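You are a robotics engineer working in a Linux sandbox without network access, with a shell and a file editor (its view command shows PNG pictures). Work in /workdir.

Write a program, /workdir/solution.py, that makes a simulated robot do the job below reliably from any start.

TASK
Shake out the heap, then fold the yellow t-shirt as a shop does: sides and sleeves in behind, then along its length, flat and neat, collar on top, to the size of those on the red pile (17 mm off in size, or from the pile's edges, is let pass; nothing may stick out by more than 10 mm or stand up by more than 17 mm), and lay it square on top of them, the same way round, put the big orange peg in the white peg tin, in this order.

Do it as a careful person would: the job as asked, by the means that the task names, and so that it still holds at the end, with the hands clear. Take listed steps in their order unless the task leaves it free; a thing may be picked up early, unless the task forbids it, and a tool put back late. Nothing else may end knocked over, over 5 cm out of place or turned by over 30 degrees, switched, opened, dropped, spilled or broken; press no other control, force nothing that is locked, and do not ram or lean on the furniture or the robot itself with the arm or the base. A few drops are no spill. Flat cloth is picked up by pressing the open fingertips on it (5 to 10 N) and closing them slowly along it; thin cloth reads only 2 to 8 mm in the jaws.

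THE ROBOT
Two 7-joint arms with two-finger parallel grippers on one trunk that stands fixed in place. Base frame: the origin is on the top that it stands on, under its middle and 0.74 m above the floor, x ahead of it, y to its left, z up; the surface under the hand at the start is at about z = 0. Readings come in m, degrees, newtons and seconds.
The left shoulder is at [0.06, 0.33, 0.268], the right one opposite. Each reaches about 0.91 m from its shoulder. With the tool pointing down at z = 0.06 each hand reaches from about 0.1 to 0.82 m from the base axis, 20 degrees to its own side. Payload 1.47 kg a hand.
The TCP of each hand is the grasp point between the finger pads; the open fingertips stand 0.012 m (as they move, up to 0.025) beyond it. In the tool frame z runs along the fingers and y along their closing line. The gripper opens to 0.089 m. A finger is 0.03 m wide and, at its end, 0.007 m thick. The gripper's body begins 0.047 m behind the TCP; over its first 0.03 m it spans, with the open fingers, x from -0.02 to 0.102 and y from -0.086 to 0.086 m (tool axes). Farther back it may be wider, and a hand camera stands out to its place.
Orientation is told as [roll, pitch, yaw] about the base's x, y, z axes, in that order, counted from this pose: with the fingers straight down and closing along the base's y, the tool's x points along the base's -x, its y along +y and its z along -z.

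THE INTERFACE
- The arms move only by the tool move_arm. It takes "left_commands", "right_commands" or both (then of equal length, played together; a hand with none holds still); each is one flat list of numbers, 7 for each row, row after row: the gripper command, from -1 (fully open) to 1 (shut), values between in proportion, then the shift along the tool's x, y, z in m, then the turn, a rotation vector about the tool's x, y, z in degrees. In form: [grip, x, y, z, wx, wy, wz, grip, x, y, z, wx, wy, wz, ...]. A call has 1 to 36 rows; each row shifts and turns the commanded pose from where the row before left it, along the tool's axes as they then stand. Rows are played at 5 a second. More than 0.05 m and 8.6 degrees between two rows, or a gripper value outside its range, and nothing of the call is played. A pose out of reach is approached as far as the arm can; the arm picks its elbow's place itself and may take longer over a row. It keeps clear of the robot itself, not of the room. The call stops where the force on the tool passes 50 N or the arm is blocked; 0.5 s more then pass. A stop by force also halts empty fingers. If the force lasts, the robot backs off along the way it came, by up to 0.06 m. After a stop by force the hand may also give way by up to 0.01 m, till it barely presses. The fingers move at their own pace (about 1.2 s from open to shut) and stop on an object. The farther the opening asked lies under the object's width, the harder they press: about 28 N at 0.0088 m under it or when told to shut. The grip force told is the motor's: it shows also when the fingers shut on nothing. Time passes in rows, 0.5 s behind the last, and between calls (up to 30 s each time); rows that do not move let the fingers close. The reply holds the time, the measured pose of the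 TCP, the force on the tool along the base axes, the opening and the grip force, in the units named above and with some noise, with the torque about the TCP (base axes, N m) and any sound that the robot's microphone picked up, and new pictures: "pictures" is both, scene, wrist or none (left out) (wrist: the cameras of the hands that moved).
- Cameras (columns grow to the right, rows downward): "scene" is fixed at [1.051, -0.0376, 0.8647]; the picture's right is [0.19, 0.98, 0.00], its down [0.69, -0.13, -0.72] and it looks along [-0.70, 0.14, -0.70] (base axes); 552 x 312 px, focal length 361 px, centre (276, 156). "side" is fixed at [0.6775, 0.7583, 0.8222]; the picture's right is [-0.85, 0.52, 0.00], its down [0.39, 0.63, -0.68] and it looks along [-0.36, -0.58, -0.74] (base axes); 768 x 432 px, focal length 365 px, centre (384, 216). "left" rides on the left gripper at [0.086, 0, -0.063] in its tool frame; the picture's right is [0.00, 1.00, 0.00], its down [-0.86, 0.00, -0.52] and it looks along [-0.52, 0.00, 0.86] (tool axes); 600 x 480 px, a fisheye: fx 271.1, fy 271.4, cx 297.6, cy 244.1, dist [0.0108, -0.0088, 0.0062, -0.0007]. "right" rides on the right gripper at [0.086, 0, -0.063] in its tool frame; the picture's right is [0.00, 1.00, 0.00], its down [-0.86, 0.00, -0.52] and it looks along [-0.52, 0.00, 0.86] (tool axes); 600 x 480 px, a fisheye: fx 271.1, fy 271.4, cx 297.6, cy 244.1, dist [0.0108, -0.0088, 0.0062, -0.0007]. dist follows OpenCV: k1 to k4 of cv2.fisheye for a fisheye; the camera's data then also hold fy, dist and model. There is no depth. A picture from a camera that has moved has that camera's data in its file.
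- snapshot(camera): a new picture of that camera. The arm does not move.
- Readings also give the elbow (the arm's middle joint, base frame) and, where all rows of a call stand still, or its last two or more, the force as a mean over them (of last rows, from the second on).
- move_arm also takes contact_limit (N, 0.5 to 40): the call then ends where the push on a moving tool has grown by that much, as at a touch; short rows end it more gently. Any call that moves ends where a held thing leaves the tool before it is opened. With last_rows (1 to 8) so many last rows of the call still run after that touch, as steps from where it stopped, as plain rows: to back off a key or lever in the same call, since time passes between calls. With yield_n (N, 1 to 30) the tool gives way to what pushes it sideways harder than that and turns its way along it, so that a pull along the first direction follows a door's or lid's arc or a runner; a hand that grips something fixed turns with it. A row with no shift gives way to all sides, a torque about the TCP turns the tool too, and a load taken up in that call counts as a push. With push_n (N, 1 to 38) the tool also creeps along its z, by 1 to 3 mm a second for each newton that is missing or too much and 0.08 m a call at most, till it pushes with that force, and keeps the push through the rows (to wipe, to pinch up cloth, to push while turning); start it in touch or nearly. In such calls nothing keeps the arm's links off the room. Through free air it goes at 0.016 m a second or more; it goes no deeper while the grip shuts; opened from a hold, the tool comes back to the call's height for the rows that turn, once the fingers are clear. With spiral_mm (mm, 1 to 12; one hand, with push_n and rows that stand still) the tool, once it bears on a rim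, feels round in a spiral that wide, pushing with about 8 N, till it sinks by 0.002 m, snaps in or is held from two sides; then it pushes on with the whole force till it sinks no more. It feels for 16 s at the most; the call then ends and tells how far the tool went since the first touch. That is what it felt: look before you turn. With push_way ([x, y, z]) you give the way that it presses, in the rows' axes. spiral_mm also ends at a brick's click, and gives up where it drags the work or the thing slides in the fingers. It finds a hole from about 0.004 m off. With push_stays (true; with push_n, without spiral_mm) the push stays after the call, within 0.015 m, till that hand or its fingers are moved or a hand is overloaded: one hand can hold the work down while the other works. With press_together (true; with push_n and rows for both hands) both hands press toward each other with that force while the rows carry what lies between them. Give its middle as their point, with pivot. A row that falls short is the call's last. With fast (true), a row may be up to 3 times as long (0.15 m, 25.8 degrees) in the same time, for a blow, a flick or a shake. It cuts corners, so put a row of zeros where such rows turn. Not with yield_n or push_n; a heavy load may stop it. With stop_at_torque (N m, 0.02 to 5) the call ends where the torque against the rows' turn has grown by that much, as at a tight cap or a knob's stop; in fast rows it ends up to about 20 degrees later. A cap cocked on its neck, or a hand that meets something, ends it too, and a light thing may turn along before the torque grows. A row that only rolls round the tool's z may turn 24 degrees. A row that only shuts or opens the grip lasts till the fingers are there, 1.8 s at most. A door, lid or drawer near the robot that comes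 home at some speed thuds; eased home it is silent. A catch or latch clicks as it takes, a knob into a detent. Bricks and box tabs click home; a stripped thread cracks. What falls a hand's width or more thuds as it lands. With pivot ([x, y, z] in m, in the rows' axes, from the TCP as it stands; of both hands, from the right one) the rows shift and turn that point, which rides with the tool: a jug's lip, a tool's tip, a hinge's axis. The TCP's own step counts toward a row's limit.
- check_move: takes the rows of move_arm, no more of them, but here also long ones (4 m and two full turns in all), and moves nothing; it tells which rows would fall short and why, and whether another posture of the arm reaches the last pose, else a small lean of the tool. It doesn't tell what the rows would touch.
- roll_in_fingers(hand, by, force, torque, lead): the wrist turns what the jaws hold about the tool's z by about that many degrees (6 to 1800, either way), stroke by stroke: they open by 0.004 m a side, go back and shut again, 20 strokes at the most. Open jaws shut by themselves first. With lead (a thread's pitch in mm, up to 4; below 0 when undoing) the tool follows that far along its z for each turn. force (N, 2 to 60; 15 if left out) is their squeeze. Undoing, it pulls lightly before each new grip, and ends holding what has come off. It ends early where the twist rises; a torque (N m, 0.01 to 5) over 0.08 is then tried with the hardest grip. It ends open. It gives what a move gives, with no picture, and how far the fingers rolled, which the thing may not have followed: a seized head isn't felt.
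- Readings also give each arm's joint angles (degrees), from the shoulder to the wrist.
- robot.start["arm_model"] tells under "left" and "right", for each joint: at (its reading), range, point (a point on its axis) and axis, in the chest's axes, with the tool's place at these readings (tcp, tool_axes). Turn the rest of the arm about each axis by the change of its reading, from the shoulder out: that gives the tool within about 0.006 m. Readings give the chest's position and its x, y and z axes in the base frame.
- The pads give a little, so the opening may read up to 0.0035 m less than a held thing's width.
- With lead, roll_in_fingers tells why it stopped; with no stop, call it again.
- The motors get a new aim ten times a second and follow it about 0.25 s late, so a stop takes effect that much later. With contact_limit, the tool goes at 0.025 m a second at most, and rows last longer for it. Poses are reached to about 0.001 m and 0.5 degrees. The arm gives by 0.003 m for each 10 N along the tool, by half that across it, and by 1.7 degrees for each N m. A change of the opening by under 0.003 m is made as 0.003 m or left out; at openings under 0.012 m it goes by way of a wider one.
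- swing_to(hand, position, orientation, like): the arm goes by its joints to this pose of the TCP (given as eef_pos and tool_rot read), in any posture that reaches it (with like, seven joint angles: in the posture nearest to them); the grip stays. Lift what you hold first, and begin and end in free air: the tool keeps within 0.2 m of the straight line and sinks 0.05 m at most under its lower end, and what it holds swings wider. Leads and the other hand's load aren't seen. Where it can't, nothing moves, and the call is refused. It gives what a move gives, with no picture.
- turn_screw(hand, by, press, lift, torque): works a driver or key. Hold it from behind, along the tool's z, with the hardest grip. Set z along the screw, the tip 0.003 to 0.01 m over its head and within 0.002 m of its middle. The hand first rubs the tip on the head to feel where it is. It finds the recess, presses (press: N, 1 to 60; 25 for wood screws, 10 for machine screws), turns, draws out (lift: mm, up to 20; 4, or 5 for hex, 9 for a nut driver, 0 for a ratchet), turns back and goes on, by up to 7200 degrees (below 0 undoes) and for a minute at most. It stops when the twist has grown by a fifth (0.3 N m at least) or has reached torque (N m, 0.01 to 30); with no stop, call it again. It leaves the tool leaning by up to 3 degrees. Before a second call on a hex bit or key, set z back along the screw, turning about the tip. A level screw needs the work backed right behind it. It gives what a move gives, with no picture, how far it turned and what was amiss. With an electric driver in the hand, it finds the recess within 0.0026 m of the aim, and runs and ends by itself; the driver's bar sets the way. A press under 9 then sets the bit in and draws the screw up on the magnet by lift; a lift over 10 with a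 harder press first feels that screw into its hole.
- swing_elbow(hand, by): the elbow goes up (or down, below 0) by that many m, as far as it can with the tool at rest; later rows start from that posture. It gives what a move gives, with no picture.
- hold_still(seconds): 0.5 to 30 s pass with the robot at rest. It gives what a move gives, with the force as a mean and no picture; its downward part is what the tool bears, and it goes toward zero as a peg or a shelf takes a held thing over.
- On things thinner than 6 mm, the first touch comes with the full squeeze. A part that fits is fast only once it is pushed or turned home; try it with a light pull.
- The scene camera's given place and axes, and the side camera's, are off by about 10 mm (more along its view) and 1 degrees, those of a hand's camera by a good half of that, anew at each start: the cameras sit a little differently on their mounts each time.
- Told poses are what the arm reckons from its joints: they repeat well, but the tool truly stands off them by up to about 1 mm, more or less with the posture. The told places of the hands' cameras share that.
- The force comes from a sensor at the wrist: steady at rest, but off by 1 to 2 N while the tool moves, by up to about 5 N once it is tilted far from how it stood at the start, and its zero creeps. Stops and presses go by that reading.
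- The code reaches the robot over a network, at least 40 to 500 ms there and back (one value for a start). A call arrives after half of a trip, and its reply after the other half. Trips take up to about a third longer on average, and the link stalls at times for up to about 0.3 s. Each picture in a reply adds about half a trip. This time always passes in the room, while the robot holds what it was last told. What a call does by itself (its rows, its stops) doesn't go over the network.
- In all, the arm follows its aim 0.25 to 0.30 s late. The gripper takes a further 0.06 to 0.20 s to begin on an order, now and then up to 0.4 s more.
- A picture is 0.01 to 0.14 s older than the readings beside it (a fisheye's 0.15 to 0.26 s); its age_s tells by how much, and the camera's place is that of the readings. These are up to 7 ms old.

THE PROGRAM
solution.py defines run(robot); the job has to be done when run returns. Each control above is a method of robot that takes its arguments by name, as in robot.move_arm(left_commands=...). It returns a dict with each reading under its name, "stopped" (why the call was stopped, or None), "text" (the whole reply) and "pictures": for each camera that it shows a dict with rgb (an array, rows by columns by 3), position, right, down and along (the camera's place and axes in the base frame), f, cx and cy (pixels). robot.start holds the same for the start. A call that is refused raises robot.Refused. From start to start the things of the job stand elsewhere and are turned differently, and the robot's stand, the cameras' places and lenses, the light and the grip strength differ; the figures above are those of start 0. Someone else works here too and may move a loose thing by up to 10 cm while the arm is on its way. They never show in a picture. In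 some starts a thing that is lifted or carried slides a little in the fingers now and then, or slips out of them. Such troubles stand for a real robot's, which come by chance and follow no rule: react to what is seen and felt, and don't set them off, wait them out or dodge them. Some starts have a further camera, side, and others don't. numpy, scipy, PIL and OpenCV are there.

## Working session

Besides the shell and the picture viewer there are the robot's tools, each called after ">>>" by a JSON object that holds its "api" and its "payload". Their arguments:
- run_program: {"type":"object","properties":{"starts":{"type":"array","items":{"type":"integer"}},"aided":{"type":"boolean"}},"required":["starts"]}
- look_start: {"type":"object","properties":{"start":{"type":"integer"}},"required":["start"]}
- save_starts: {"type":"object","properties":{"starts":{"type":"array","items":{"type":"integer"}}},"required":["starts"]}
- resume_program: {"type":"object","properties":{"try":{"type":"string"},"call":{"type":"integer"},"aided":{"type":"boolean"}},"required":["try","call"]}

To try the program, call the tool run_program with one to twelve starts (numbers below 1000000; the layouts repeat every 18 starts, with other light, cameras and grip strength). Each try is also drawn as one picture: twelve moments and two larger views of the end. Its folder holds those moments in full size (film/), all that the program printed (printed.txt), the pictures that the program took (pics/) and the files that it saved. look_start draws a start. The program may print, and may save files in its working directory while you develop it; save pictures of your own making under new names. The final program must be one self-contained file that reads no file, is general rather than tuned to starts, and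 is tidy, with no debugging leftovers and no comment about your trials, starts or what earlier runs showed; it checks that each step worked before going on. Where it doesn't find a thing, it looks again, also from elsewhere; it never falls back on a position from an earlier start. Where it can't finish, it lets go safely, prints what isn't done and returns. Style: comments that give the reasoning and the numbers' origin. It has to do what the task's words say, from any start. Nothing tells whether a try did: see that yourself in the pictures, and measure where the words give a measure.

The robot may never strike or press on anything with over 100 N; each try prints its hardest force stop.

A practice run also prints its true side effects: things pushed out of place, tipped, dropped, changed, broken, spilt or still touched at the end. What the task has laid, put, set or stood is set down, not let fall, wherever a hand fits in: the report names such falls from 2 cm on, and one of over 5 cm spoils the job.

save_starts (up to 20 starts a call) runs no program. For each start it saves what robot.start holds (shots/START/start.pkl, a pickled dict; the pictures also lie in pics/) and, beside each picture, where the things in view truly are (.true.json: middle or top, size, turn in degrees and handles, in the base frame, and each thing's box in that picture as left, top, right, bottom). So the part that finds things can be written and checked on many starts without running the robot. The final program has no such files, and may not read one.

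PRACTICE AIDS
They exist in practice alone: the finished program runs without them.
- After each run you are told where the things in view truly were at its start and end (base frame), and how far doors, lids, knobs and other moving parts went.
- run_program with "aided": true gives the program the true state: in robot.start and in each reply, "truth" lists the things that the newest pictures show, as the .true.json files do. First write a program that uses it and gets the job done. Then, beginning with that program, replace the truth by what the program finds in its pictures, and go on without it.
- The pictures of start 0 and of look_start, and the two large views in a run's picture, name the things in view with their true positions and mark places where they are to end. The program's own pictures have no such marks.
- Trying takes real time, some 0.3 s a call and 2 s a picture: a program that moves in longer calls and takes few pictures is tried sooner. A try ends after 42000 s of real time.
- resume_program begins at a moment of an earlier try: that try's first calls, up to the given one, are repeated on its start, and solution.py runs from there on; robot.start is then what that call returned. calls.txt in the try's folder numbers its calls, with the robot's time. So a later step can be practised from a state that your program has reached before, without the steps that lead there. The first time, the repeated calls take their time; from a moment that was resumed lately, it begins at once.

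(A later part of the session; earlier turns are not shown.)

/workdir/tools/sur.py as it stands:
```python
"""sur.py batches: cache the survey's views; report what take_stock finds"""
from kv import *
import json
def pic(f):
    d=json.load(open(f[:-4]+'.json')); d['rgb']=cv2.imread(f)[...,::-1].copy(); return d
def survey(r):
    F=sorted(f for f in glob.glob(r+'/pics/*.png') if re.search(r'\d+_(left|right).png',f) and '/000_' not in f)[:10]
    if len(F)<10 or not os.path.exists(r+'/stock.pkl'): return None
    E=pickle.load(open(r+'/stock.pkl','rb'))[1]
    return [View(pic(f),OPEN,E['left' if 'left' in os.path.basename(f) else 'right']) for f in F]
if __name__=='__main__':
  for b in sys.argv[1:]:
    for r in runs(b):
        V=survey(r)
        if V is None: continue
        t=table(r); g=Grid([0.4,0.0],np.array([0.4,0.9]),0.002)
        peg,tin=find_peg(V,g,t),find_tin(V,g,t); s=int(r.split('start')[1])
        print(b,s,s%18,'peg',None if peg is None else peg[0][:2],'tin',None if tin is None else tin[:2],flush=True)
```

```bash
cd /workdir; sed -n 1,360p src/p3*.py
```

```text
# ---------------------------------------------------------------------------------------------------------
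# The job.
# ---------------------------------------------------------------------------------------------------------

LEFTWARD = np.array([0.0, 1.0, 0.0])
PAIR = column(SIDES) * LEFTWARD  # from a point midway between the hands to the left one and to the right one
LAYER = 0.0012  # one layer of the cloth, as the jaws read it
SPARE = 0.27
HANDS_APART = 0.118  # at the least; back to back, their bodies touch at 0.11
# Aims of the outer and the inner fingertip in a pinch: the inner one rides on the layers that lie there.
SIDE_HEIGHTS, COLLAR_HEIGHTS, FOLD_HEIGHTS = (-0.001, 0.0015), (0.0005, 0.003), (0.0005, 0.008)
# The task lets pass 17 mm in size and place, of which 1 mm is left to the cameras, and 10 mm that stick out.
SIZE_LEEWAY, STICKING_LEEWAY = 0.016, 0.010
# Spreading takes three or four rounds, and as many again to turn the shirt over; this allows for both twice.
SPREADING_ROUNDS = 16
# Folding anew takes up to 450 s. A try that begins after this many is the last, so that the peg is put away too.
FOLDING_TRIES, LATE = 4, 900


class Job:
    def __init__(self, robot):
        self.arms = Arms(robot)
        self.errors = {hand: np.zeros(7) for hand in BOTH}  # of the cameras
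        self.table = None
        self.lane = 0.0  # the y of the free strip of table on which the shirt is worked
        self.roomy_side = self.first_side = 1
        self.last_seen = {}
        self.views = []  # the newest pair of views
        self.touched = self.fetched = self.stacked = False
        self.pile = None  # as last measured
        self.pile_home = None  # where it belongs
        self.peg_line = np.zeros((0, 3))  # points along the peg
        self.last_try = False
        self.flaws = []

    def attempt(self, step, tries):
        """Runs a step till it comes off; returns whether it did."""
        for left in reversed(range(tries)):
            try:
                step()
                return True
            except Setback as setback:
                print(f"{'Trying again' if left else 'Giving up'}, since {setback}.")
                self.let_go()
        return False

    # ----- looking -----

    def look(self, move):
        """Plays a move and takes a picture with each of its hands; two still rows let the pictures catch up."""
        pictures = move.wait(2).play(pictures="wrist", rows_a_call=30)["pictures"]
        return [View(pictures.get(hand) or self.arms.call("snapshot", camera=hand)["pictures"][hand],
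                     self.arms.opening(hand), self.errors[hand]) for hand in move.hands]

    def survey(self):
        """Turns both cameras round above the table, to calibrate them and to see where things are."""
        # Yaw, lean toward the camera's side, and place of the left hand; the right one mirrors it.
        tour = ((140, 10, (0.36, 0.28, 0.275)), (90, 20, (0.36, 0.29, 0.275)), (0, 20, (0.33, 0.28, 0.275)),
                (-80, 10, (0.36, 0.28, 0.215)), (45, 15, (0.41, 0.20, 0.18)))
        views = []
        for yaw, lean, place in tour:
            places, yaws = np.array(place) * [[1, 1, 1], [1, -1, 1]], SIDES * yaw
            if not views:
                for k in (1, 0):
                    self.arms.swing(BOTH[k], places[k], yaws[k], lean * heading(yaws[k]))
            views.append(self.look(self.arms.move(*BOTH).to(places, yaws, lean * heading(yaws), OPEN)))
        self.take_stock(views)

    def take_stock(self, pairs):
        views = []
        for hand, own in zip(BOTH, zip(*pairs)):
            self.errors[hand] = camera_errors(own, [0.38, 0.22 * SIDE[hand]])
            views += [View(view.picture, view.opening, self.errors[hand]) for view in own]
        self.table = Table(views)
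        grid = Grid([0.4, 0.0], np.array([0.4, 0.9]), 0.002)
        for name, colour, z in (("shirt", yellow, 0.02), ("pile", red, PILE_TOP)):
            for outline in self.table.patches(views, grid, z, colour, 0.008, share=0.6)[:1]:
                self.last_seen[name] = outline.centre
        peg, tin = find_peg(views, grid, self.table), find_tin(views, grid, self.table)
        others = [o.points for o in self.table.patches(views, grid, 0.02, neither_shirt_nor_table, 0.002, 0.7, -0.01)]
        if peg is not None:
            self.last_seen["peg"] = peg[0]
            self.peg_line = peg[0] + column(np.linspace(-0.5, 0.5, 15)) * PEG_LENGTH * peg[1]
            others.append(peg[0] + 0.02 * PAIR)
        if tin is not None:
            self.last_seen["tin"] = tin
            others.append(tin + TIN_RADIUS * PAIR)
        # The shirt and a finger beside its sleeve need 0.26 m to either side. Both hands reach best in the
        # middle, so the lane keeps near it.
        taken = np.concatenate(others + [self.table.corners])
        taken = taken[(taken[:, 0] > 0.1)][:, 1]
        lanes = np.linspace(-0.165, 0.165, 67)
        room = np.abs(taken - lanes[:, None]).min(axis=1)
        self.lane = lanes[np.argmax(np.minimum(room, 0.26) - 0.1 * np.abs(lanes))]
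        self.roomy_side = -1 if min(taken - self.lane, key=abs) > 0 else 1

    def part(self):
        """Takes hands that are close together, or crossed, straight back toward their own sides."""
        move = self.arms.move(*BOTH)
        apart = move.tip[0, 1] - move.tip[1, 1]
        if apart < 0.15:
            move.by((0.2 - apart) / 2 * PAIR + UP * 0.03, lean=0 * UP).play()

    def alone(self, hand, room=0.33):
        """A move for one hand, after the other has gone out of the way."""
        self.part()
        other = BOTH[hand == "left"]
        side = SIDE[other]
        aside = np.array([0.36, side * max(side * self.lane + room, 0.3), 0.26])
        move = self.arms.move(other)
        if np.linalg.norm(move.tip - aside) > 0.03:
            move.to(aside, 90 * side, 0 * UP, OPEN).play()
        return self.arms.move(hand)

    def views_of(self, spot):
        """Two views from above a spot: by both hands over the lane, else one after the other by the nearer hand."""
        spot = np.array([np.clip(spot[0], 0.24, self.table.far_edge - 0.17), spot[1], 0.26])
        if abs(spot[1] - self.lane) < 0.13 and not self.holding():
            self.part()
            self.views = self.look(self.arms.move(*BOTH).to(spot + 0.11 * PAIR, 90 * SIDES, 0 * UP, OPEN))
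        else:
            hand = (self.holding() or [BOTH[int(spot[1] < self.lane)]])[0]
            gap = None if self.holding() else OPEN
            outward = SIDE[hand] * LEFTWARD
            move = self.alone(hand)
            # The camera looks 31 degrees inward from the fingers, so this lean has it look nearly straight down.
            self.views = (self.look(move.to(spot - 0.02 * outward, 90 * SIDE[hand], 22 * outward, gap))
                          + self.look(move.to(spot - 0.09 * outward + [0.03, 0, -0.04], lean=30 * outward)))
        for hand in BOTH:
            self.arms.raise_elbow(hand)
        return self.views

    def search(self, name, find):
        """Finds a thing where it was last seen, or else anywhere on the table, and measures it from right above.

        `find` takes the views and a map round their spot, and gives the thing's place and its measures, or None.
        """
        sweep = [np.array([x, self.lane + y, 0.0]) for y in (0.0, -0.25, -0.45, 0.25, 0.45) for x in (0.3, 0.5)]
        for spot in [self.last_seen.get(name, sweep[0])] + sweep:
            for _ in range(3):
                found = find(self.views_of(spot), Grid(spot, np.array([0.36, 0.42]), 0.0015))
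                if found is None:
                    break
                self.last_seen[name] = found[0]
                if np.linalg.norm(flat(found[0] - spot)) < 0.13:
                    return found[1]
                spot = found[0]
        raise Setback(f"the {name} is not in sight")

    def find_patch(self, name, colour, z, beyond):
        def find(views, grid):
            found = self.table.patches(views, grid, z, colour, 0.008, beyond=beyond)
            return (found[0].centre, found[0]) if found else None
        return self.search(name, find)

    def find_shirt(self, z=0.004):
        return self.find_patch("shirt", yellow, z, -0.004)

    # ----- handling -----

    def yaw_for(self, hand, place, closing, liked):
        """A yaw at which the fingers close about along `closing`, with the camera short of the table's far edge."""
        exact = wrap(azimuth(closing) + 90, 180) + np.array([-180, 0, 180])
        yaws = within_turn(hand, place, exact)
        too_far = (place[0] + 0.12 * heading(yaws)[:, 0] > self.table.far_edge) & (abs(place[1] - self.lane) > 0.24)
        return yaws[np.argmin(np.abs(yaws - exact) + 0.1 * np.abs(yaws - liked) + 100 * too_far)]

    def take(self, move, edges, inward, liked, layers=1, rows_a_call=ROWS_A_CALL, **options):
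        """Pinches the edges and lifts them a little; a hand with fewer than `layers` tries once more, farther in."""
        edges, inward = np.broadcast_arrays(np.atleast_2d(edges), inward)
        # Cloth on the table is pinched farther in where the outer finger would come down on the pile or the peg.
        for _ in range(5):
            finger = edges - 0.02 * inward
            room = np.minimum(self.pile.beyond(finger), cKDTree(self.peg_line).query(finger)[0])
            edges = edges + 0.01 * inward * column((room < 0.02) & (edges[:, 2] < PILE_TOP / 2))
        inward, leans = map(np.array, zip(*map(stance, move.hands, edges, inward)))
        apart, angles = np.linalg.norm(edges[0] - edges[-1]), np.linalg.norm(leans, axis=1)
        if 0 < apart < 0.2:
            # Side by side, one hand has to lean with the other or their wrists would meet. It does so no more than
            # it must, since leaning outward straightens its wrist, and a straight wrist locks.
            most = angles.argmax()
            spare = np.degrees(max(apart - HANDS_APART, 0) / SPARE)
            inward[:] = inward[most]
            leans[1 - most] = unit(leans[most]) * max(angles[most] - spare, angles[1 - most])
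        yaws = [self.yaw_for(*one) for one in zip(move.hands, edges, inward, np.resize(liked, len(edges)))]
        move.pinch(edges, inward, yaws, leans, **options).by(UP * 0.006).play(rows_a_call=rows_a_call)
        for k, hand in enumerate(move.hands):
            if self.arms.opening(hand) < (layers - 0.2) * LAYER:
                again = self.arms.move(hand).to(gap=0.03)
                again.pinch(edges[k] + 0.006 * inward[k], inward[k], yaws[k], leans[k], **options)
                again.by(UP * 0.006).play(rows_a_call=rows_a_call)
        move.restart()
        return move.check_hold()

    def holding(self):
        gap = self.arms.gap
        return [hand for hand in BOTH if gap[hand] < 0.02 and self.arms.opening(hand) > 1.3 * gap[hand] + 0.001]

    def let_go(self):
        """Sets down what is held, opens and lifts the hands; whatever part of that fails, the rest is still done."""
        with contextlib.suppress(Setback):
            if self.holding():
                move = self.arms.move(*self.holding())
                if move.tip[:, 2].max() > 0.03:
                    move.to(np.maximum(move.tip, [-1, -1, 0.09]))
                    move.by(flat(np.array([0.42, self.lane, 0]) - move.tip.mean(axis=0)))
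                    move.to(flat(move.tip) + UP * 0.07, lean=0 * UP).play(rows_a_call=5)
                    move.to(flat(move.tip) + UP * 0.003).play(rows_a_call=1, contact_limit=4)
        with contextlib.suppress(Setback):
            move = self.arms.move(*BOTH)
            move.by(UP * 0.006, gap=[max(self.arms.gap[hand], 0.035) for hand in BOTH]).wait(2).play()
        for hands in (BOTH, BOTH[:1], BOTH[1:]):
            with contextlib.suppress(Setback):
                move = self.arms.move(*hands)
                if move.tip[:, 2].min() < 0.14:
                    move.to(np.maximum(move.tip, [-1, -1, 0.15])).play()

    def insist(self, good, flaw):
        """A flaw in the work has it begun anew; on the last try the work goes on, and the flaw is told at the end."""
        if not good and not self.last_try:
            raise Setback(flaw)
        if not good:
            self.flaws.append(flaw)

    # ----- shaking out -----

    def pull_taut(self, move, x, z, most):
        """Lifts what both hands hold and parts them till it pulls; returns half of the span that just holds it."""
        half = np.linalg.norm(move.tip[0] - move.tip[1]) / 2
        middle = np.array([x, self.lane, z])
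        if half < most - 0.012:
            move.to(middle + (half - 0.003) * PAIR).play()
            move.to(middle + most * PAIR, step=0.005).play(contact_limit=2)
            # The stop comes a quarter of a second late, which is 6 mm for each hand.
            half = np.linalg.norm(move.check_hold().tip[0] - move.tip[1]) / 2 - 0.006
        move.to(middle + half * PAIR)
        return half

    def shake(self, corner, inward):
        """Lifts the shirt by a corner, shakes it and lays it across the lane; returns the side of its lowest part."""
        # Beyond y = -0.25 the left arm would have to pass over the right one's foot.
        hand = BOTH[int(corner[1] < -0.25)]
        outward = SIDE[hand] * LEFTWARD
        move = self.take(self.alone(hand, room=0.52), corner, inward, 0, rows_a_call=7, inside=0.035, above=0.15)
        self.touched = True
        middle = self.last_seen["shirt"] = np.array([0.41, self.lane + 0.015 * self.roomy_side, 0])
        move.by([-0.03, 0, 0.24]).to(middle + 0.08 * outward + UP * 0.53, 0, 0 * UP).play(rows_a_call=5)
        jerk = 0.04 * outward + UP * 0.07
        for _ in range(2):
            move.by(-jerk, step=0.09).wait().by(jerk, step=0.09).wait().play(fast=True)
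        move.check_hold().to(middle + 0.2 * outward + UP * 0.52).wait(2)
        for back, aside, z in ((0, 0.17, 0.42), (0.01, -0.05, 0.195), (0.02, -0.21, 0.012)):
            move.to(middle + aside * outward + [-back, 0, z])
        move.release(-outward).play(rows_a_call=8)
        return SIDE[hand]

    def lay_by_ends(self, *ends):
        """Stretches the shirt between two corners and drags it onto the table, so the rest trails behind them."""
        corners, inward = map(np.array, zip(*sorted(ends, key=lambda end: -end[0][1])))
        if corners[0, 1] - corners[1, 1] < 0.15:
            raise Setback("the shirt's ends lie too close together")
        move = self.take(self.arms.move(*BOTH), corners, inward, 0, inside=0.03)
        self.last_seen["shirt"] = np.array([0.4, self.lane, 0])
        move.by(UP * 0.03).to(flat(move.tip) + UP * 0.15, 0, 0 * UP)
        half = self.pull_taut(move, 0.48, 0.34, 0.23)
        far = min(0.64, self.table.far_edge + 0.01)
        # The lowest edge hangs 0.31 m down. It has to land while it travels, or it rolls under.
        for x, z in ((far, 0.335), (far - 0.07, 0.28), (0.33, 0.07), (0.27, 0.025)):
            move.to(np.array([x, self.lane, z]) + half * PAIR)
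        move.wait().release(PAIR).play()

    def lay_by_hem(self, outline, corners, inward):
        """Hangs the shirt by its hem, so that the collar falls open, and lays it down with the collar nearest."""
        edges = outline.nearest(corners - 0.021 * column(SIDES) * unit(corners[0] - corners[1]))
        move = self.take(self.arms.move(*BOTH), edges, inward, 90 * SIDES, inside=0.026)
        hang = SHIRT_LENGTH - 0.02
        collar = min(0.625, self.table.far_edge - 0.012) - SHIRT_LENGTH
        self.last_seen["shirt"] = np.array([collar + 0.2, self.lane, 0])
        half = np.linalg.norm(edges[0] - edges[1]) / 2
        move.to(np.array([0.40, self.lane, 0.19]) + half * PAIR, 90 * SIDES, 0 * UP)
        half = self.pull_taut(move, 0.28, hang + 0.04, HEM_WIDTH / 2 - 0.005)
        # Touching down 3 cm too near has the whole shirt dragged by that much, which draws it smooth.
        move.to(np.array([collar - 0.035, self.lane, hang + 0.04]) + half * PAIR).wait(2)
        for x, z in ((collar - 0.025, hang), (collar + hang - 0.075, 0.04)):
            move.to(np.array([x, self.lane, z]) + half * PAIR)
        move.to(np.array([collar + hang, self.lane, 0.006]) + half * PAIR, step=0.03)
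        move.wait().release(heading(0)).play()

    def spread(self):
        """Shakes the shirt out till it lies flat on its front, collar nearest; returns its frame and outline.

        Hung by any corner, its lowest point is a sleeve's tip or a corner of the hem. Two such points are
        stretched out, which brings the other sleeve to light; laid by both sleeves it shows its hem.
        """
        # The heap is taken from its far right, where the post behind it is out of the way.
        way, last, lowest, lays = -110 if self.touched else -72, None, 1, 0
        for _ in range(SPREADING_ROUNDS):
            try:
                outline = self.find_shirt()
                hem = last in ("ends", "hem") and find_hem(outline)
                shirt = last == "hem" and hem and find_flat_shirt(outline, hem)
                if shirt and abs(azimuth(shirt.down)) < 20:
                    if not shows_front(self.views, shirt):
                        return shirt, outline
                    # Shaken by the hem's left corner, its right sleeve comes to lie at the left, which turns it over.
                    way, last = 45, None
                if last == "ends" and hem:
                    last = "hem"
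                    self.lay_by_hem(outline, *hem)
                elif last == "ends" and lays < 4:
                    lays += 1
                    sleeve = likeliest_sleeve(outline)
                    self.lay_by_ends(sleeve, outline.corner_opposite(sleeve[0]))
                elif (last == "hem" and lays < 4) or (last == "shake" and np.ptp(outline.points[:, 1]) > 0.41):
                    ways = (100, -100) if last == "hem" else (75 * lowest, -90 * lowest)
                    last, lays = "ends", lays + 1
                    self.lay_by_ends(*(outline.farthest_corner(heading(angle)) for angle in ways))
                else:
                    # Shorter than 0.41 m after a shake, it was held in folds; its lowest part is a better hold.
                    hold = (likeliest_sleeve(outline) if last == "ends" else
                            outline.farthest_corner(heading(90 * lowest if last == "shake" else way)))
                    lowest = self.shake(*hold)
                    way, last, lays = -110, "shake", 0
            except Setback as setback:
                print(f"Shaking again, since {setback}.")
                self.let_go()
                way, last = way - 25, None
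        raise Setback("the shirt would not lie flat")

    def find_flat(self):
        outline = self.find_shirt()
        hem = find_hem(outline)
        shirt = hem and find_flat_shirt(outline, hem)
        if not shirt:
            raise Setback("the shirt no longer lies flat")
        return shirt, outline

    def sleeve(self, shirt, outline, side):
        u, v = shirt.measures(outline.points)
        return outline.points[np.argmax(np.where((v > 0.09) & (v < 0.17), side * u - 0.2 * v, -1))]

    def seam(self, shirt, outline, side, at):
        u, v = shirt.measures(outline.points)
        return shirt.place(side * np.max(side * u[np.abs(v - at) < 0.008]), at)

    def free_sleeves(self, shirt, outline):
        """Hung by its hem, the shirt comes down on its sleeves' tips, which are then tucked under by up to 5 cm.

        It is dragged twice as far to one side and back, and the sleeve that trails rolls out from under itself.
        """
        for side in (self.roomy_side, -self.roomy_side):
            # Pulled by a sleeve, the shirt creeps toward its collar; pulling a little the other way offsets that.
            outward = side * LEFTWARD
            way = (outward + heading(0) / 4) * 0.10
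            move = self.take(self.alone(BOTH[side < 0]), self.sleeve(shirt, outline, side), -outward, 0,
                             heights=SIDE_HEIGHTS)
            move.by(way + UP * 0.004, step=0.02).release(outward).play()
            self.last_seen["shirt"] = outline.centre + 0.8 * way
```

```bash
cd /workdir; sed -n 361,700p src/p3*.py
```

```text
            shirt, outline = self.find_flat()
        return shirt, outline

    # ----- folding -----

    def fold_side(self, shirt, outline, side, line):
        """Folds one side and its sleeve onto the back, so that the fold's outer edge comes to lie at u = line."""
        u, v = shirt.measures(outline.points)
        at = np.max(v[np.abs(side * u - 0.12) < 0.01]) - 0.045
        # The hand of that side takes the sleeve; the other one reaches past it to the side seam.
        edges = np.array([self.sleeve(shirt, outline, side), self.seam(shirt, outline, side, at)])[::side]
        ready = edges + UP * 0.14
        ready[int(side > 0), 1] = self.lane - side * 0.08
        move = self.take(self.arms.move(*BOTH).to(ready, 0, 0 * UP, 0.04), edges, -side * shirt.across, 0,
                         heights=SIDE_HEIGHTS)
        # The line runs 4 mm inward down to the hem, to keep that end hidden under the collar's. The bend takes up
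        # 8 mm more cloth than a sharp crease would. The second sleeve is set down on top of the first.
        u, v = shirt.measures(move.tip)
        lines = line - side * 0.015 * (v - 0.11)
        heights = column([0.012 if side == self.first_side else 0.02, 0.012][::side])
        move.fold_over(shirt.place(2 * lines + side * 0.008 - u, v) + UP * heights, 30,
                       azimuth(shirt.down) - move.yaw)
        move.release(-side * shirt.across).play()
        outline = self.find_shirt(0.006)
        u, v = shirt.measures(outline.points)
        edge = np.median(u[(side * u > 0) & (v > 0.06) & (v < 0.2)])
        self.insist(abs(edge - line) < 0.015 and np.max(side * (u - edge)) < 0.018, "a side is not folded in cleanly")
        return outline, edge

    def fold_sides(self, shirt, outline, width):
        """The flatter, and so longer, sleeve goes in first: a rumple under the second one would raise a hump."""
        u, _ = shirt.measures(outline.points)
        first = self.first_side = 1 if u.max() > -u.min() else -1
        outline, edge = self.fold_side(shirt, outline, first, first * width / 2)
        outline, _ = self.fold_side(shirt, outline, -first, edge - first * width)
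        u, v = shirt.measures(outline.points)
        body = (v > 0.06) & (v < 0.34)
        slope, middle = np.mean([np.polyfit(v[part], u[part], 1) for part in (body & (u > 0), body & (u < 0))], axis=0)
        return Frame(shirt.place(middle, v.min()), shirt.down + slope * shirt.across), outline

    def fold_length(self, strip, outline, length):
        """Folds the collar end over onto the hem end, which turns the collar's face up."""
        u, v = strip.measures(outline.points)
        # The hands pinch between the collar's points and the side folds, deep enough to hold the shoulders' flaps.
        across = 0.075 * SIDES
        edges = strip.place(across, np.array([np.min(v[np.abs(u - a) < 0.008]) for a in across]))
        move = self.take(self.arms.move(*BOTH), edges, strip.down, 90 * SIDES, layers=1.8, inside=0.033,
                         heights=COLLAR_HEIGHTS)
        # The bend round the sleeves and the bit that stands in the jaws take up 25 mm of the length.
        u, v = strip.measures(move.tip)
        move.fold_over(strip.place(u, 2 * length + 0.025 - v) + UP * 0.016, 15)
        self.last_seen["shirt"] = strip.place(0, 1.5 * length)
        move.release(strip.down, 0.035).play()
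        return Packet(self.find_shirt(0.012), -strip.down)

    # ----- stacking -----

    def find_pile(self, covered=False):
        """With the shirt lying square on it, the pile is measured by that, its collar being away from the robot."""
        if covered:
            # The sunlit floor is yellowish too, and at this height it shows up to 2 cm inside the table's edge.
            outline = self.find_patch("pile", yellow, PILE_TOP + 0.012, -0.02)
            return Packet(outline, unit(self.pile_home.down + heading(180)))
        self.pile = Packet(self.find_patch("pile", red, PILE_TOP - 0.005, 0.01), rim=PILE_RIM)
        return self.pile

    def push(self, pile, lengthwise, along, aside=0.0, turn=0.0):
        """Pushes the pile like a cart, low down and with the two open fingers against one of its sides.

        They stand 0.096 m apart, which steers it while it goes no more than 14 degrees askew, on bends of 0.3 m.
        Returns where it should then lie.
        """
        way, other, half = ((pile.pose.down, pile.pose.across, pile.length / 2) if lengthwise else
                            (pile.pose.across, pile.pose.down, pile.width / 2))
        way, along = way * np.sign(along), abs(along)
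        aside = np.clip(aside, -along / 4, along / 4) * np.sign(np.cross(way, other)[2])
        turn = np.clip(turn, -np.degrees(along / 0.3), np.degrees(along / 0.3))
        # Leaning keeps the fingers off the shirts above the lowest one.
        centre, back, low = pile.pose.origin, half + 0.005, UP * (0.008 - tip_rise(OPEN))
        ready = centre - way * (back + 0.032)
        arm = azimuth(ready - SHOULDER["left"])
        yaw = arm + wrap(azimuth(-way) - arm)
        move = self.alone("left")
        move.to(ready + UP * 0.17, yaw, 15 * way, OPEN).play()
        self.arms.raise_elbow("left")
        move.restart()
        move.to(ready + UP * 0.085).play()
        if move.to(ready + low).play(contact_limit=6)["stopped"]:
            move.by(UP * 0.1).play()
            return centre
        rows = int(np.ceil(along / 0.02))
        move.to(centre - way * back + low, step=0.016)
        for k in np.arange(1, rows + 1) / rows:
            course = heading(azimuth(way) + turn * (k - 0.5 / rows))
            centre = centre + (course * along + np.cross(UP, course) * aside) / rows
            ahead = heading(azimuth(way) + turn * k)
            move.to(centre - ahead * back + low, yaw + turn * k, 15 * ahead)
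        move.wait().by(-ahead * 0.02).by(UP * 0.12).play()
        return centre

    def move_pile(self, pile, goal, tolerance, covered=False):
        """Pushes the pile to a place and a direction, with a new look after each push; returns it as it then lies.

        Lengthwise pushes are made at the outer end of the way, and only where the arm's foot leaves room behind.
        """
        for _ in range(6):
            pose = pile.pose
            u, v = Frame(pose.origin, pose.down + goal.down).measures(goal.origin)
            room = np.linalg.norm(flat(pose.place(0, -0.15 * np.sign(v)) - SHOULDER["left"])) > 0.18
            if abs(v) > tolerance and room and (abs(u) < tolerance or goal.origin[1] < pose.origin[1] - 0.1):
                self.last_seen["pile"] = self.push(pile, True, v)
            elif abs(u) > tolerance:
                self.last_seen["pile"] = self.push(pile, False, u, v, wrap(azimuth(goal.down) - azimuth(pose.down)))
            else:
                break
            pile = self.find_pile(covered)
        return pile

    def carry(self, packet, floor, pile):
        """Hangs the packet, which lies at height `floor`, by its fold and lays it on the pile, collar first."""
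        # Each hand pinches a finger's width in from an end of the fold, where it is eight layers thick. With much
        # fewer in the jaws, the flap of that side would fall open.
        u, v = packet.frame.measures(packet.outline.points)
        end = u[v > packet.length - 0.03]
        middle = (end.max() + end.min()) / 2
        across = middle - SIDES * max(np.ptp(end) / 2 - FINGER_WIDTH, HANDS_APART / 2)
        fold = np.array([np.max(v[np.abs(u - a) < 0.008]) for a in across])
        # On the pile the outer finger has to pass over the edge, where on the table it skims.
        move = self.take(self.arms.move(*BOTH), packet.frame.place(across, fold) + UP * floor, -packet.frame.down,
                         90 * SIDES, layers=4.4, inside=0.028, heights=(0.002, 0.006) if floor else FOLD_HEIGHTS)
        u, v = packet.frame.measures(move.tip)
        hang, start = column(packet.length - (fold - v)), flat(move.tip)
        for back, z in ((0.03, floor + 0.06), (0.13, floor + hang - 0.02), (0.14, PILE_TOP + hang + 0.04)):
            move.to(start - packet.frame.down * back + UP * z, lean=0 * UP)
        collar = pile.frame.place(u - middle, 0 * u + (pile.length - packet.length) / 2 + 0.001) + UP * PILE_TOP
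        # The side that was folded first rolls out 4 mm farther than the other as it hangs.
        collar += 0.002 * self.first_side * pile.frame.across
        down = pile.frame.down
        yaws = move.yaw + wrap(azimuth(down) - azimuth(packet.frame.down))
        # The collar touches down 2 cm too far out and is drawn back by that much, so that it cannot roll under.
        move.to(collar - down * 0.025 + UP * (hang + 0.04), yaws).wait(2).play()
        self.last_seen["shirt"] = pile.pose.origin
        move.check_hold().to(collar - down * 0.02 + UP * hang)
        move.to(collar + down * (hang - 0.07) + UP * 0.05, lean=down * 7.5, step=0.03)
        move.to(collar + down * hang + UP * 0.014, lean=down * 15, step=0.02)
        move.wait().release(down, 0.035).play()
        return Packet(self.find_shirt(PILE_TOP + 0.012), down)

    def square_up(self, packet, pile):
        """Pushes the shirt in from both sides, just above the pile, where it hangs over most.

        The cloth springs back by half, so the fingers go as far inside the pile's edge as it lay outside.
        """
        outward = -column(SIDES) * pile.frame.across
        u, v = pile.frame.measures(packet.outline.points)
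        widest = [np.argmax(-side * u) for side in SIDES]
        depth = np.clip(np.abs(u[widest]) - pile.width / 2, 0.003, 0.011)
        flush = (pile.frame.place(0, np.clip(v[widest], 0.05, pile.length - 0.05))
                 + outward * (pile.width + FINGER_WIDTH) / 2 + UP * (PILE_TOP + 0.002))
        self.part()
        move = self.arms.move(*BOTH).to(flush + 0.035 * outward + UP * 0.15, azimuth(outward), 0 * UP, 0.035)
        move.by(UP * -0.15).to(flush - column(depth) * outward, step=0.009).wait()
        move.by(0.02 * outward).by(UP * 0.1).play()
        return Packet(self.find_shirt(PILE_TOP + 0.012), pile.frame.down)

    def pat_flat(self, packet):
        """Presses the shirt down over its sleeves, whose rumples would else have it stand about 6 mm higher."""
        down, gap = packet.frame.down, 0.035
        spots = [packet.frame.place(u - SIDES * HANDS_APART / 2, np.full(2, v)) + UP * PILE_TOP
                 for u, v in ((-0.02, 0.09), (0.02, 0.09), (0.034, 0.11), (-0.034, 0.11))]
        self.part()
        move = self.arms.move(*BOTH).to(spots[0] + UP * 0.1, azimuth(-down) + 90 * SIDES, 0 * UP, gap)
        for spot in spots:
            # Squeezed to 14 mm, the layers push back with a few newtons.
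            move.to(spot + UP * 0.05).to(spot + UP * 0.024).to(spot + UP * (0.014 - tip_rise(gap))).wait().play()
            move.to(spot + UP * 0.05)
        move.by(UP * 0.05).play()
        return Packet(self.find_shirt(PILE_TOP + 0.012), down)

    def flaw_of(self, packet, pile):
        """What is amiss with the shirt on the pile, by the newest views. Red would show if the pile had slid."""
        reds = self.table.patches(self.views, Grid(pile.pose.origin, 0.25, 0.0015), PILE_TOP, red, 0.0005)
        shown = [packet.beyond(part.points).max() for part in reds]
        if packet.size_miss(pile) > SIZE_LEEWAY:
            return "the shirt is not the size of those on the pile"
        if packet.sticks_out > STICKING_LEEWAY:
            return "a part of the shirt sticks out"
        if max([packet.edge_miss(pile)] + shown) > SIZE_LEEWAY:
            return "the shirt does not lie square on the pile"
        return None

    def stack(self, packet):
        """Lays the packet on the pile, which is first fetched to where both hands reach it."""
        pile = self.find_pile()
        self.pile_home, self.fetched = self.pile_home or pile.pose, True
        beside = Frame([min(0.36, self.table.far_edge - 0.25), packet.pose.origin[1] + 0.225], heading(180))
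        pile = self.move_pile(pile, beside, 0.025)
        packet = self.carry(Packet(self.find_shirt(0.012), packet.frame.down), 0, pile)
        packet = self.mend(packet, pile)
        flaw = self.flaw_of(packet, pile)
        self.insist(not flaw, flaw)
        self.stacked = True

    def mend(self, packet, pile):
        """Lays the shirt anew if it is off the pile's middle, squares it up while it hangs well over, and pats it."""
        off = np.linalg.norm(packet.pose.origin - pile.pose.origin)
        if packet.edge_miss(pile) > SIZE_LEEWAY and 0.01 < off < 0.04:
            packet = self.carry(packet, PILE_TOP, pile)
        for least in (0.006, 0.009):
            over = np.abs(pile.frame.measures(packet.outline.points)[0]).max() - pile.width / 2
            if (over > least or packet.sticks_out > least + 0.001) and over < 0.028:
                packet = self.square_up(packet, pile)
        return self.pat_flat(packet)

    def clear_pile(self):
        """If the shirt lies on the pile or close by it, picks it up and lays it at the far side of the lane."""
        for aside in (0.0, 0.04, -0.04, 0.0):
            outline = self.find_shirt(PILE_TOP / 2)
            if self.pile.beyond(outline.points).min() > 0.06:
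                return
            # Its height is not known, so the fingers feel for it, and shut while they press.
            spot = outline.centre + aside * heading(0)
            move = self.alone("left", 0.45)
            move.to(spot + UP * 0.16, 45, 0 * UP, 0.04).to(spot + UP * 0.09).play()
            move.to(spot).play(contact_limit=6)
            move.to(gap=0).play()
            move.wait().by(UP * 0.1).play(rows_a_call=2)
            if self.holding():
                self.last_seen["shirt"] = np.array([0.45, self.lane - 0.08, 0])
                move.by(UP * 0.2).to([0.42, self.lane - 0.05, 0.5]).wait(2).to([0.47, self.lane - 0.15, 0.04])
                move.release(-LEFTWARD).play(rows_a_call=5)
        raise Setback("the shirt does not come off the pile")

    def return_pile(self):
        """Pushes the pile back to where it stood, if it has been fetched."""
        if self.fetched:
            if not self.stacked:
                self.clear_pile()
            pile = self.move_pile(self.find_pile(self.stacked), self.pile_home, 0.02, self.stacked)
            if np.linalg.norm(pile.pose.origin - self.pile_home.origin) > 0.04:
                raise Setback("the pile is not back in its place")
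            self.fetched = False

    def fold_and_stack(self):
        self.return_pile()
        pile = self.find_pile()
        shirt, outline = self.free_sleeves(*self.spread())
        # The side folds roll out by 9 mm each while the shirt is doubled and carried.
        strip, outline = self.fold_sides(shirt, outline, pile.width - 0.018)
        packet = self.fold_length(strip, outline, pile.length)
        # Hanging by its fold on the way to the pile evens out small flaws.
        self.insist(packet.size_miss(pile) < 0.025 and packet.sticks_out < 0.02, "the shirt is not folded neatly")
        self.stack(packet)

    # ----- the peg -----

    def find_peg(self):
        def find(views, grid):
            peg = find_peg(views, grid, self.table)
            return peg and (peg[0], peg)
        return self.search("peg", find)

    def find_tin(self):
        def find(views, grid):
            tin = find_tin(views, grid, self.table)
            return None if tin is None else (tin, tin)
        return self.search("tin", find)

    def take_peg(self, hand):
        """Takes the peg across its middle, after a last look from close by, and lifts it just over the tin's height."""
        peg, axis = self.find_peg()
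        move = self.alone(hand)
        yaw = self.yaw_for(hand, peg, np.cross(axis, UP), 45 * SIDE[hand])
        found = find_peg(self.look(move.to(peg + UP * 0.11, yaw, 0 * UP, 0.04)), Grid(peg, 0.2, 0.001), self.table)
        if found is None:
            raise Setback("the peg is no longer there")
        peg, axis = found
        yaw = self.yaw_for(hand, peg, np.cross(axis, UP), yaw)
        move.to(peg + UP * 0.11, yaw).to(peg + UP * 0.07).play()
        if move.to(peg + UP * 0.003).play(contact_limit=4)["stopped"] and move.tip[0, 2] > 0.008:
            raise Setback("a finger came down on something")
        move.to(gap=0.008).wait().by(UP * (TIN_HEIGHT + 0.022)).play()
        if not self.holding():
            raise Setback("the peg is not in the hand")
        return move

    def put_peg_away(self):
        tin = self.find_tin()
        if holds_peg(self.views, tin):
            return
        hand = BOTH[int(tin[1] < 0)]
        outward, over = SIDE[hand] * LEFTWARD, UP * (TIN_HEIGHT + 0.025)
        move = self.take_peg(hand)
        # The peg has 7 mm to spare at each end; if one meets the rim, it sits off centre in the fingers.
        for offset in (0, 0.008, -0.008, 0.016, -0.016):
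            views = self.look(move.to(tin - 0.085 * outward + over, 90 * SIDE[hand], 25 * outward))
            tin = find_tin(views, Grid(tin, 0.2, 0.001), self.table)
            tin = self.find_tin() if tin is None else tin
            move.restart()
            move.to(tin + offset * outward + over, lean=0 * UP).by(UP * -0.012).play()
            move.to(tin + offset * outward + UP * 0.004).play(contact_limit=4)
            if move.check_hold().tip[0, 2] < 0.02:
                break
            move.to(flat(move.tip) + over).play()
        else:
            raise Setback("the peg does not go into the tin")
        move.to(gap=0.026).wait().by(UP * 0.15).play()
        self.last_seen["tin"] = tin
        tin = self.find_tin()
        if not holds_peg(self.views, tin):
            raise Setback("the peg is not in the tin")


def run(robot):
    job = Job(robot)
    if not job.attempt(job.survey, 3):
        print("Not done: the whole job.")
        return
    for left in reversed(range(FOLDING_TRIES)):
        job.last_try = not left or job.arms.reading["clock"] > LATE
        if job.attempt(job.fold_and_stack, 1) or job.last_try:
            break
    steps = (("folding the shirt onto the pile", job.stacked),
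             ("pushing the pile back to its place", job.attempt(job.return_pile, 3)),
             ("putting the peg in its tin", job.attempt(job.put_peg_away, 4)))
    job.let_go()
    for step, done in steps:
        if not done:
            print(f"Not done: {step}.")
    for flaw in job.flaws:
        print(f"Not as asked: {flaw}.")
```

```bash
cd /workdir; ls runs | tail -30; ls runs/029_start352 | head; cat runs/029_start352/printed.txt; cat runs/029_start349/printed.txt; cat tools/pegt.py; cat tools/mock5.py
```

```text
028_start318
028_start319
028_start320
028_start321
028_start322
028_start323
028_start325
028_start327
028_start328
028_start330
028_start331
028_start333
029_start343
029_start346
029_start348
029_start349
029_start351
029_start352
029_start353
029_start354
029_start355
029_start357
029_start358
029_start359
030_start352
030_start370
031_start352
031_start354
031_start370
031_start388
calls.txt
film
film.png
k01_red.pkl
k02_shirt.pkl
k03_shirt.pkl
k04_shirt.pkl
k05_shirt.pkl
k06_shirt.pkl
k07_shirt.pkl
Giving up, since a hand fell short of its place.
Giving up, since the shirt is not folded neatly.
Giving up, since a hand fell short of its place.
Giving up, since stopped in row 4 (left hand): the arm was blocked (arm near the robot's body); the commanded pose is now the measured one.
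Not done: folding the shirt onto the pile.
Giving up, since a part of the shirt sticks out.
Giving up, since stopped in row 3 (right hand): the force on the tool passed its limit at 50 N (the readings are from after the stop); the commanded pose is now the measured one.
Trying again, since stopped in row 13 (right hand): the held thing left the tool; the commanded pose is now the measured one.
Trying again, since a finger came down on something.
Trying again, since a finger came down on something.
Giving up, since a finger came down on something.
Not done: putting the peg in its tin.
from sur import *
from mock import lay
import job
def warm(h,s,v): return ((h<56)|(h>335))&(s>np.interp(v,[0.4,0.7],[0.3,0.18]))&(v>0.18)
def orange2(h,s,v): return (h>8)&(h<36)&(s>np.interp(v,[0.45,0.75],[0.38,0.2]))&(v>0.18)
def A(V,g,t): return find_peg(V,g,t)
def cands(V,g,t,col):
    for o in t.patches(V,g,PEG_HEIGHT*.75,col,0.0003,share=0.6,beyond=-0.008):
        c,a,l,w=o.box()
        if abs(l-PEG_LENGTH)<0.02 and 0.009<w<0.034 and c[0]>0.03: yield c,a,l,w
def B(V,g,t):
    return next(cands(V,g,t,warm),None)
def C(V,g,t):
    for c in cands(V,g,t,orange2):
        G=Grid(c[0],0.05,0.002); m=agreement(V,G,0.012,green).mean()
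        if m>0.3: return c+(m,)
def sets(r):
    yield 'sur',survey(r),Grid([0.4,0.0],np.array([0.4,0.9]),0.002),None
    for f in files(r):
        d=load(f); one=len(d['V'])==1
        yield os.path.basename(f)[1:-4],d['V'],Grid(d['centre'],np.array([.25,.25]),.0015),d['centre']
if __name__=='__main__':
  out=[]
  for b in sys.argv[1:]:
    for r in runs(b):
        if not os.path.exists(r+'/stock.pkl'): continue
        t=table(r); s=int(r.split('start')[1]); P=np.array(lay(s%18)['big orange peg']['centre'][:2])
        for tag,V,g,c in sets(r):
            if c is not None and not re.search('_v|red|laid',tag): continue
            res=[f(V,g,t) for f in (A,B,C)]
            near=c is None or np.linalg.norm(c[:2]-P)<0.13
            e=[None if x is None else round(np.linalg.norm(x[0][:2]-P)*1e3) for x in res]
            out.append((b,s,tag,near,e))
            if any((x is None and near) or (x is not None and x>6) for x in e): print(b,s,tag,'near' if near else '',e,'' if res[2] is None else 'green %.2f'%res[2][-1],flush=True)
"""kinematic mock of the whole job"""
import sys,io,contextlib,types,traceback; sys.path.insert(0,'/workdir/tools'); sys.path.insert(0,'/workdir')
from mock import *
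Mock.hold_still=lambda s,seconds:s.out(1); Mock.swing_elbow=lambda s,hand,by:s.out(2)
for n in map(int,sys.argv[1:]):
    G_={'START':n}; exec(open('/workdir/job.py').read()+'\nimport sys,traceback\n'+open('/workdir/exp/dry.py').read().split('def attempt')[0].replace('.385','.42').replace('.24, .128','.229, .133'),G_); J=types.SimpleNamespace(**G_)
    T=lay(n%18); heap=np.array(T['yellow t-shirt']['centre']); peg=np.array(T['big orange peg']['centre']); P=T['folded red t-shirt']; tin=J.flat(peg)+[.08,-.13,0]
    m=Mock(n); j=J.Job(m)
    for k,h in enumerate(J.BOTH): j.arms.swing(h,np.array([0.36,0.28*J.SIDES[k],0.275]),140*J.SIDES[k],10*J.heading(140*J.SIDES[k]))
    j.table=types.SimpleNamespace(patches=lambda *a:[],far_edge=round((heap[0]+0.12-0.03)/0.05)*0.05+0.03); j.lane=max(-.165,np.clip(0,peg[1]+0.28,P['centre'][1]-0.375))
    J.Job.look=lambda j,m:(m.wait(2).play(),[])[1]
    J.Job.holding=lambda j:[h for h in J.BOTH if j.arms.gap[h]<.02]
    _st=J.stance
    def st(h,e,i):
        r=_st(h,e,i); sk=J.wrap(J.azimuth(r[0])-J.azimuth(i))
        if abs(sk)>1 or np.linalg.norm(r[1]) or not J.SPAN[0]<J.span(h,e+i*.02,r[1]+r[0]*7)<J.SPAN[1]: print('   stance',h,e.round(2),'skew %.0f'%sk,r[1].round(),'span %.3f'%J.span(h,e+i*.02,r[1]+r[0]*7),file=sys.stderr)
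        return r
    G_['stance']=st
    def find_pile(j,covered=False):
        j.views_of(np.array(P['centre'])); d=-J.heading(P['yaw']+90); j.pile=J.Packet(J.poly(J.Frame(np.array(P['centre'])-d*0.11,d),J.PACK)); return j.pile
    J.Job.find_pile=find_pile; _p=J.Job.push
    def push(j,pile,l,along,aside=0,turn=0):
        c=_p(j,pile,l,along,aside,turn); P['centre']=c; P['yaw']+=np.clip(turn,-np.degrees(abs(along)/.3),np.degrees(abs(along)/.3)); print('   push',l,c.round(3),round(P['yaw']+90),file=sys.stderr); return c
    J.Job.push=push
    sh=J.Frame([min(0.625,j.table.far_edge-0.012)-0.44,j.lane,0],J.heading(0)); k=[0]
    def find_shirt(z=0):
        c=j.last_seen.get('shirt',np.array([0.4,j.lane,0])); j.views_of(c); who=sys._getframe(1).f_code.co_name
        f=J.Frame([sh.origin[0],c[1],0],sh.down)
        if who=='find_flat': return J.poly(f,J.FULL)
        if who=='fold_side' and not k[0]:
            k[0]=1; o=J.poly(f,J.FULL); o.points[:,1]=c[1]+j.first_side*np.minimum(j.first_side*(o.points[:,1]-c[1]),0.087); return o
        if who=='fold_side': return J.poly(f,J.STRIP)
        d=-sh.down if who in('fold_length','stack') else -J.heading(P['yaw']+90); return J.poly(J.Frame(c-d*0.11,d),J.PACK)
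    j.find_shirt=find_shirt; j.views_of(sh.place(0,0.2)); print('==',n,'lane %.2f'%j.lane,file=sys.stderr)
    def spread():
        j.shake(*J.poly(J.Frame(heap-[0.05,0,0],J.heading(0)),[(0,0),(.08,0),(.08,.1)]).farthest_corner(J.heading(-72))); j.views_of(sh.place(0,0.2))
        o=J.poly(J.Frame([0.4,j.lane-0.22,0],J.heading(90)),[(0,0),(.05,0),(.05,.44)]); j.lay_by_ends(o.farthest_corner(J.heading(75)),o.farthest_corner(J.heading(-90))); j.views_of(sh.place(0,0.2))
        if j.lane<0: j.shake(np.array([0.27,j.lane-0.22,0]),J.heading(60)); j.views_of(sh.place(0,0.2))
        j.lay_by_hem(J.poly(J.Frame([0.58-.42,j.lane,0],J.heading(0)),J.FULL),np.array([[0.58,j.lane+.16,0],[0.58,j.lane-.16,0]]),J.heading(180)); j.views_of(sh.place(0,0.2))
        return sh,J.poly(sh,J.FULL)
    j.spread=spread; j.roomy_side=-1 if j.lane<0 else 1
    j.fold_and_stack(); pile=j.find_pile()
    j.carry(pile,J.PILE_TOP,pile); j.square_up(pile,pile); j.stacked=False; j.return_pile()
    G_['find_tin']=lambda *a:tin; G_['find_peg']=lambda *a:(J.flat(peg),J.heading(T['big orange peg']['yaw'])); hp=iter([0,1]); G_['holds_peg']=lambda *a:next(hp)
    j.last_seen.update(peg=J.flat(peg),tin=tin); j.put_peg_away(); j.let_go()
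    print('   clock',round(m.st['clock']),'calls',m.n,file=sys.stderr)
```

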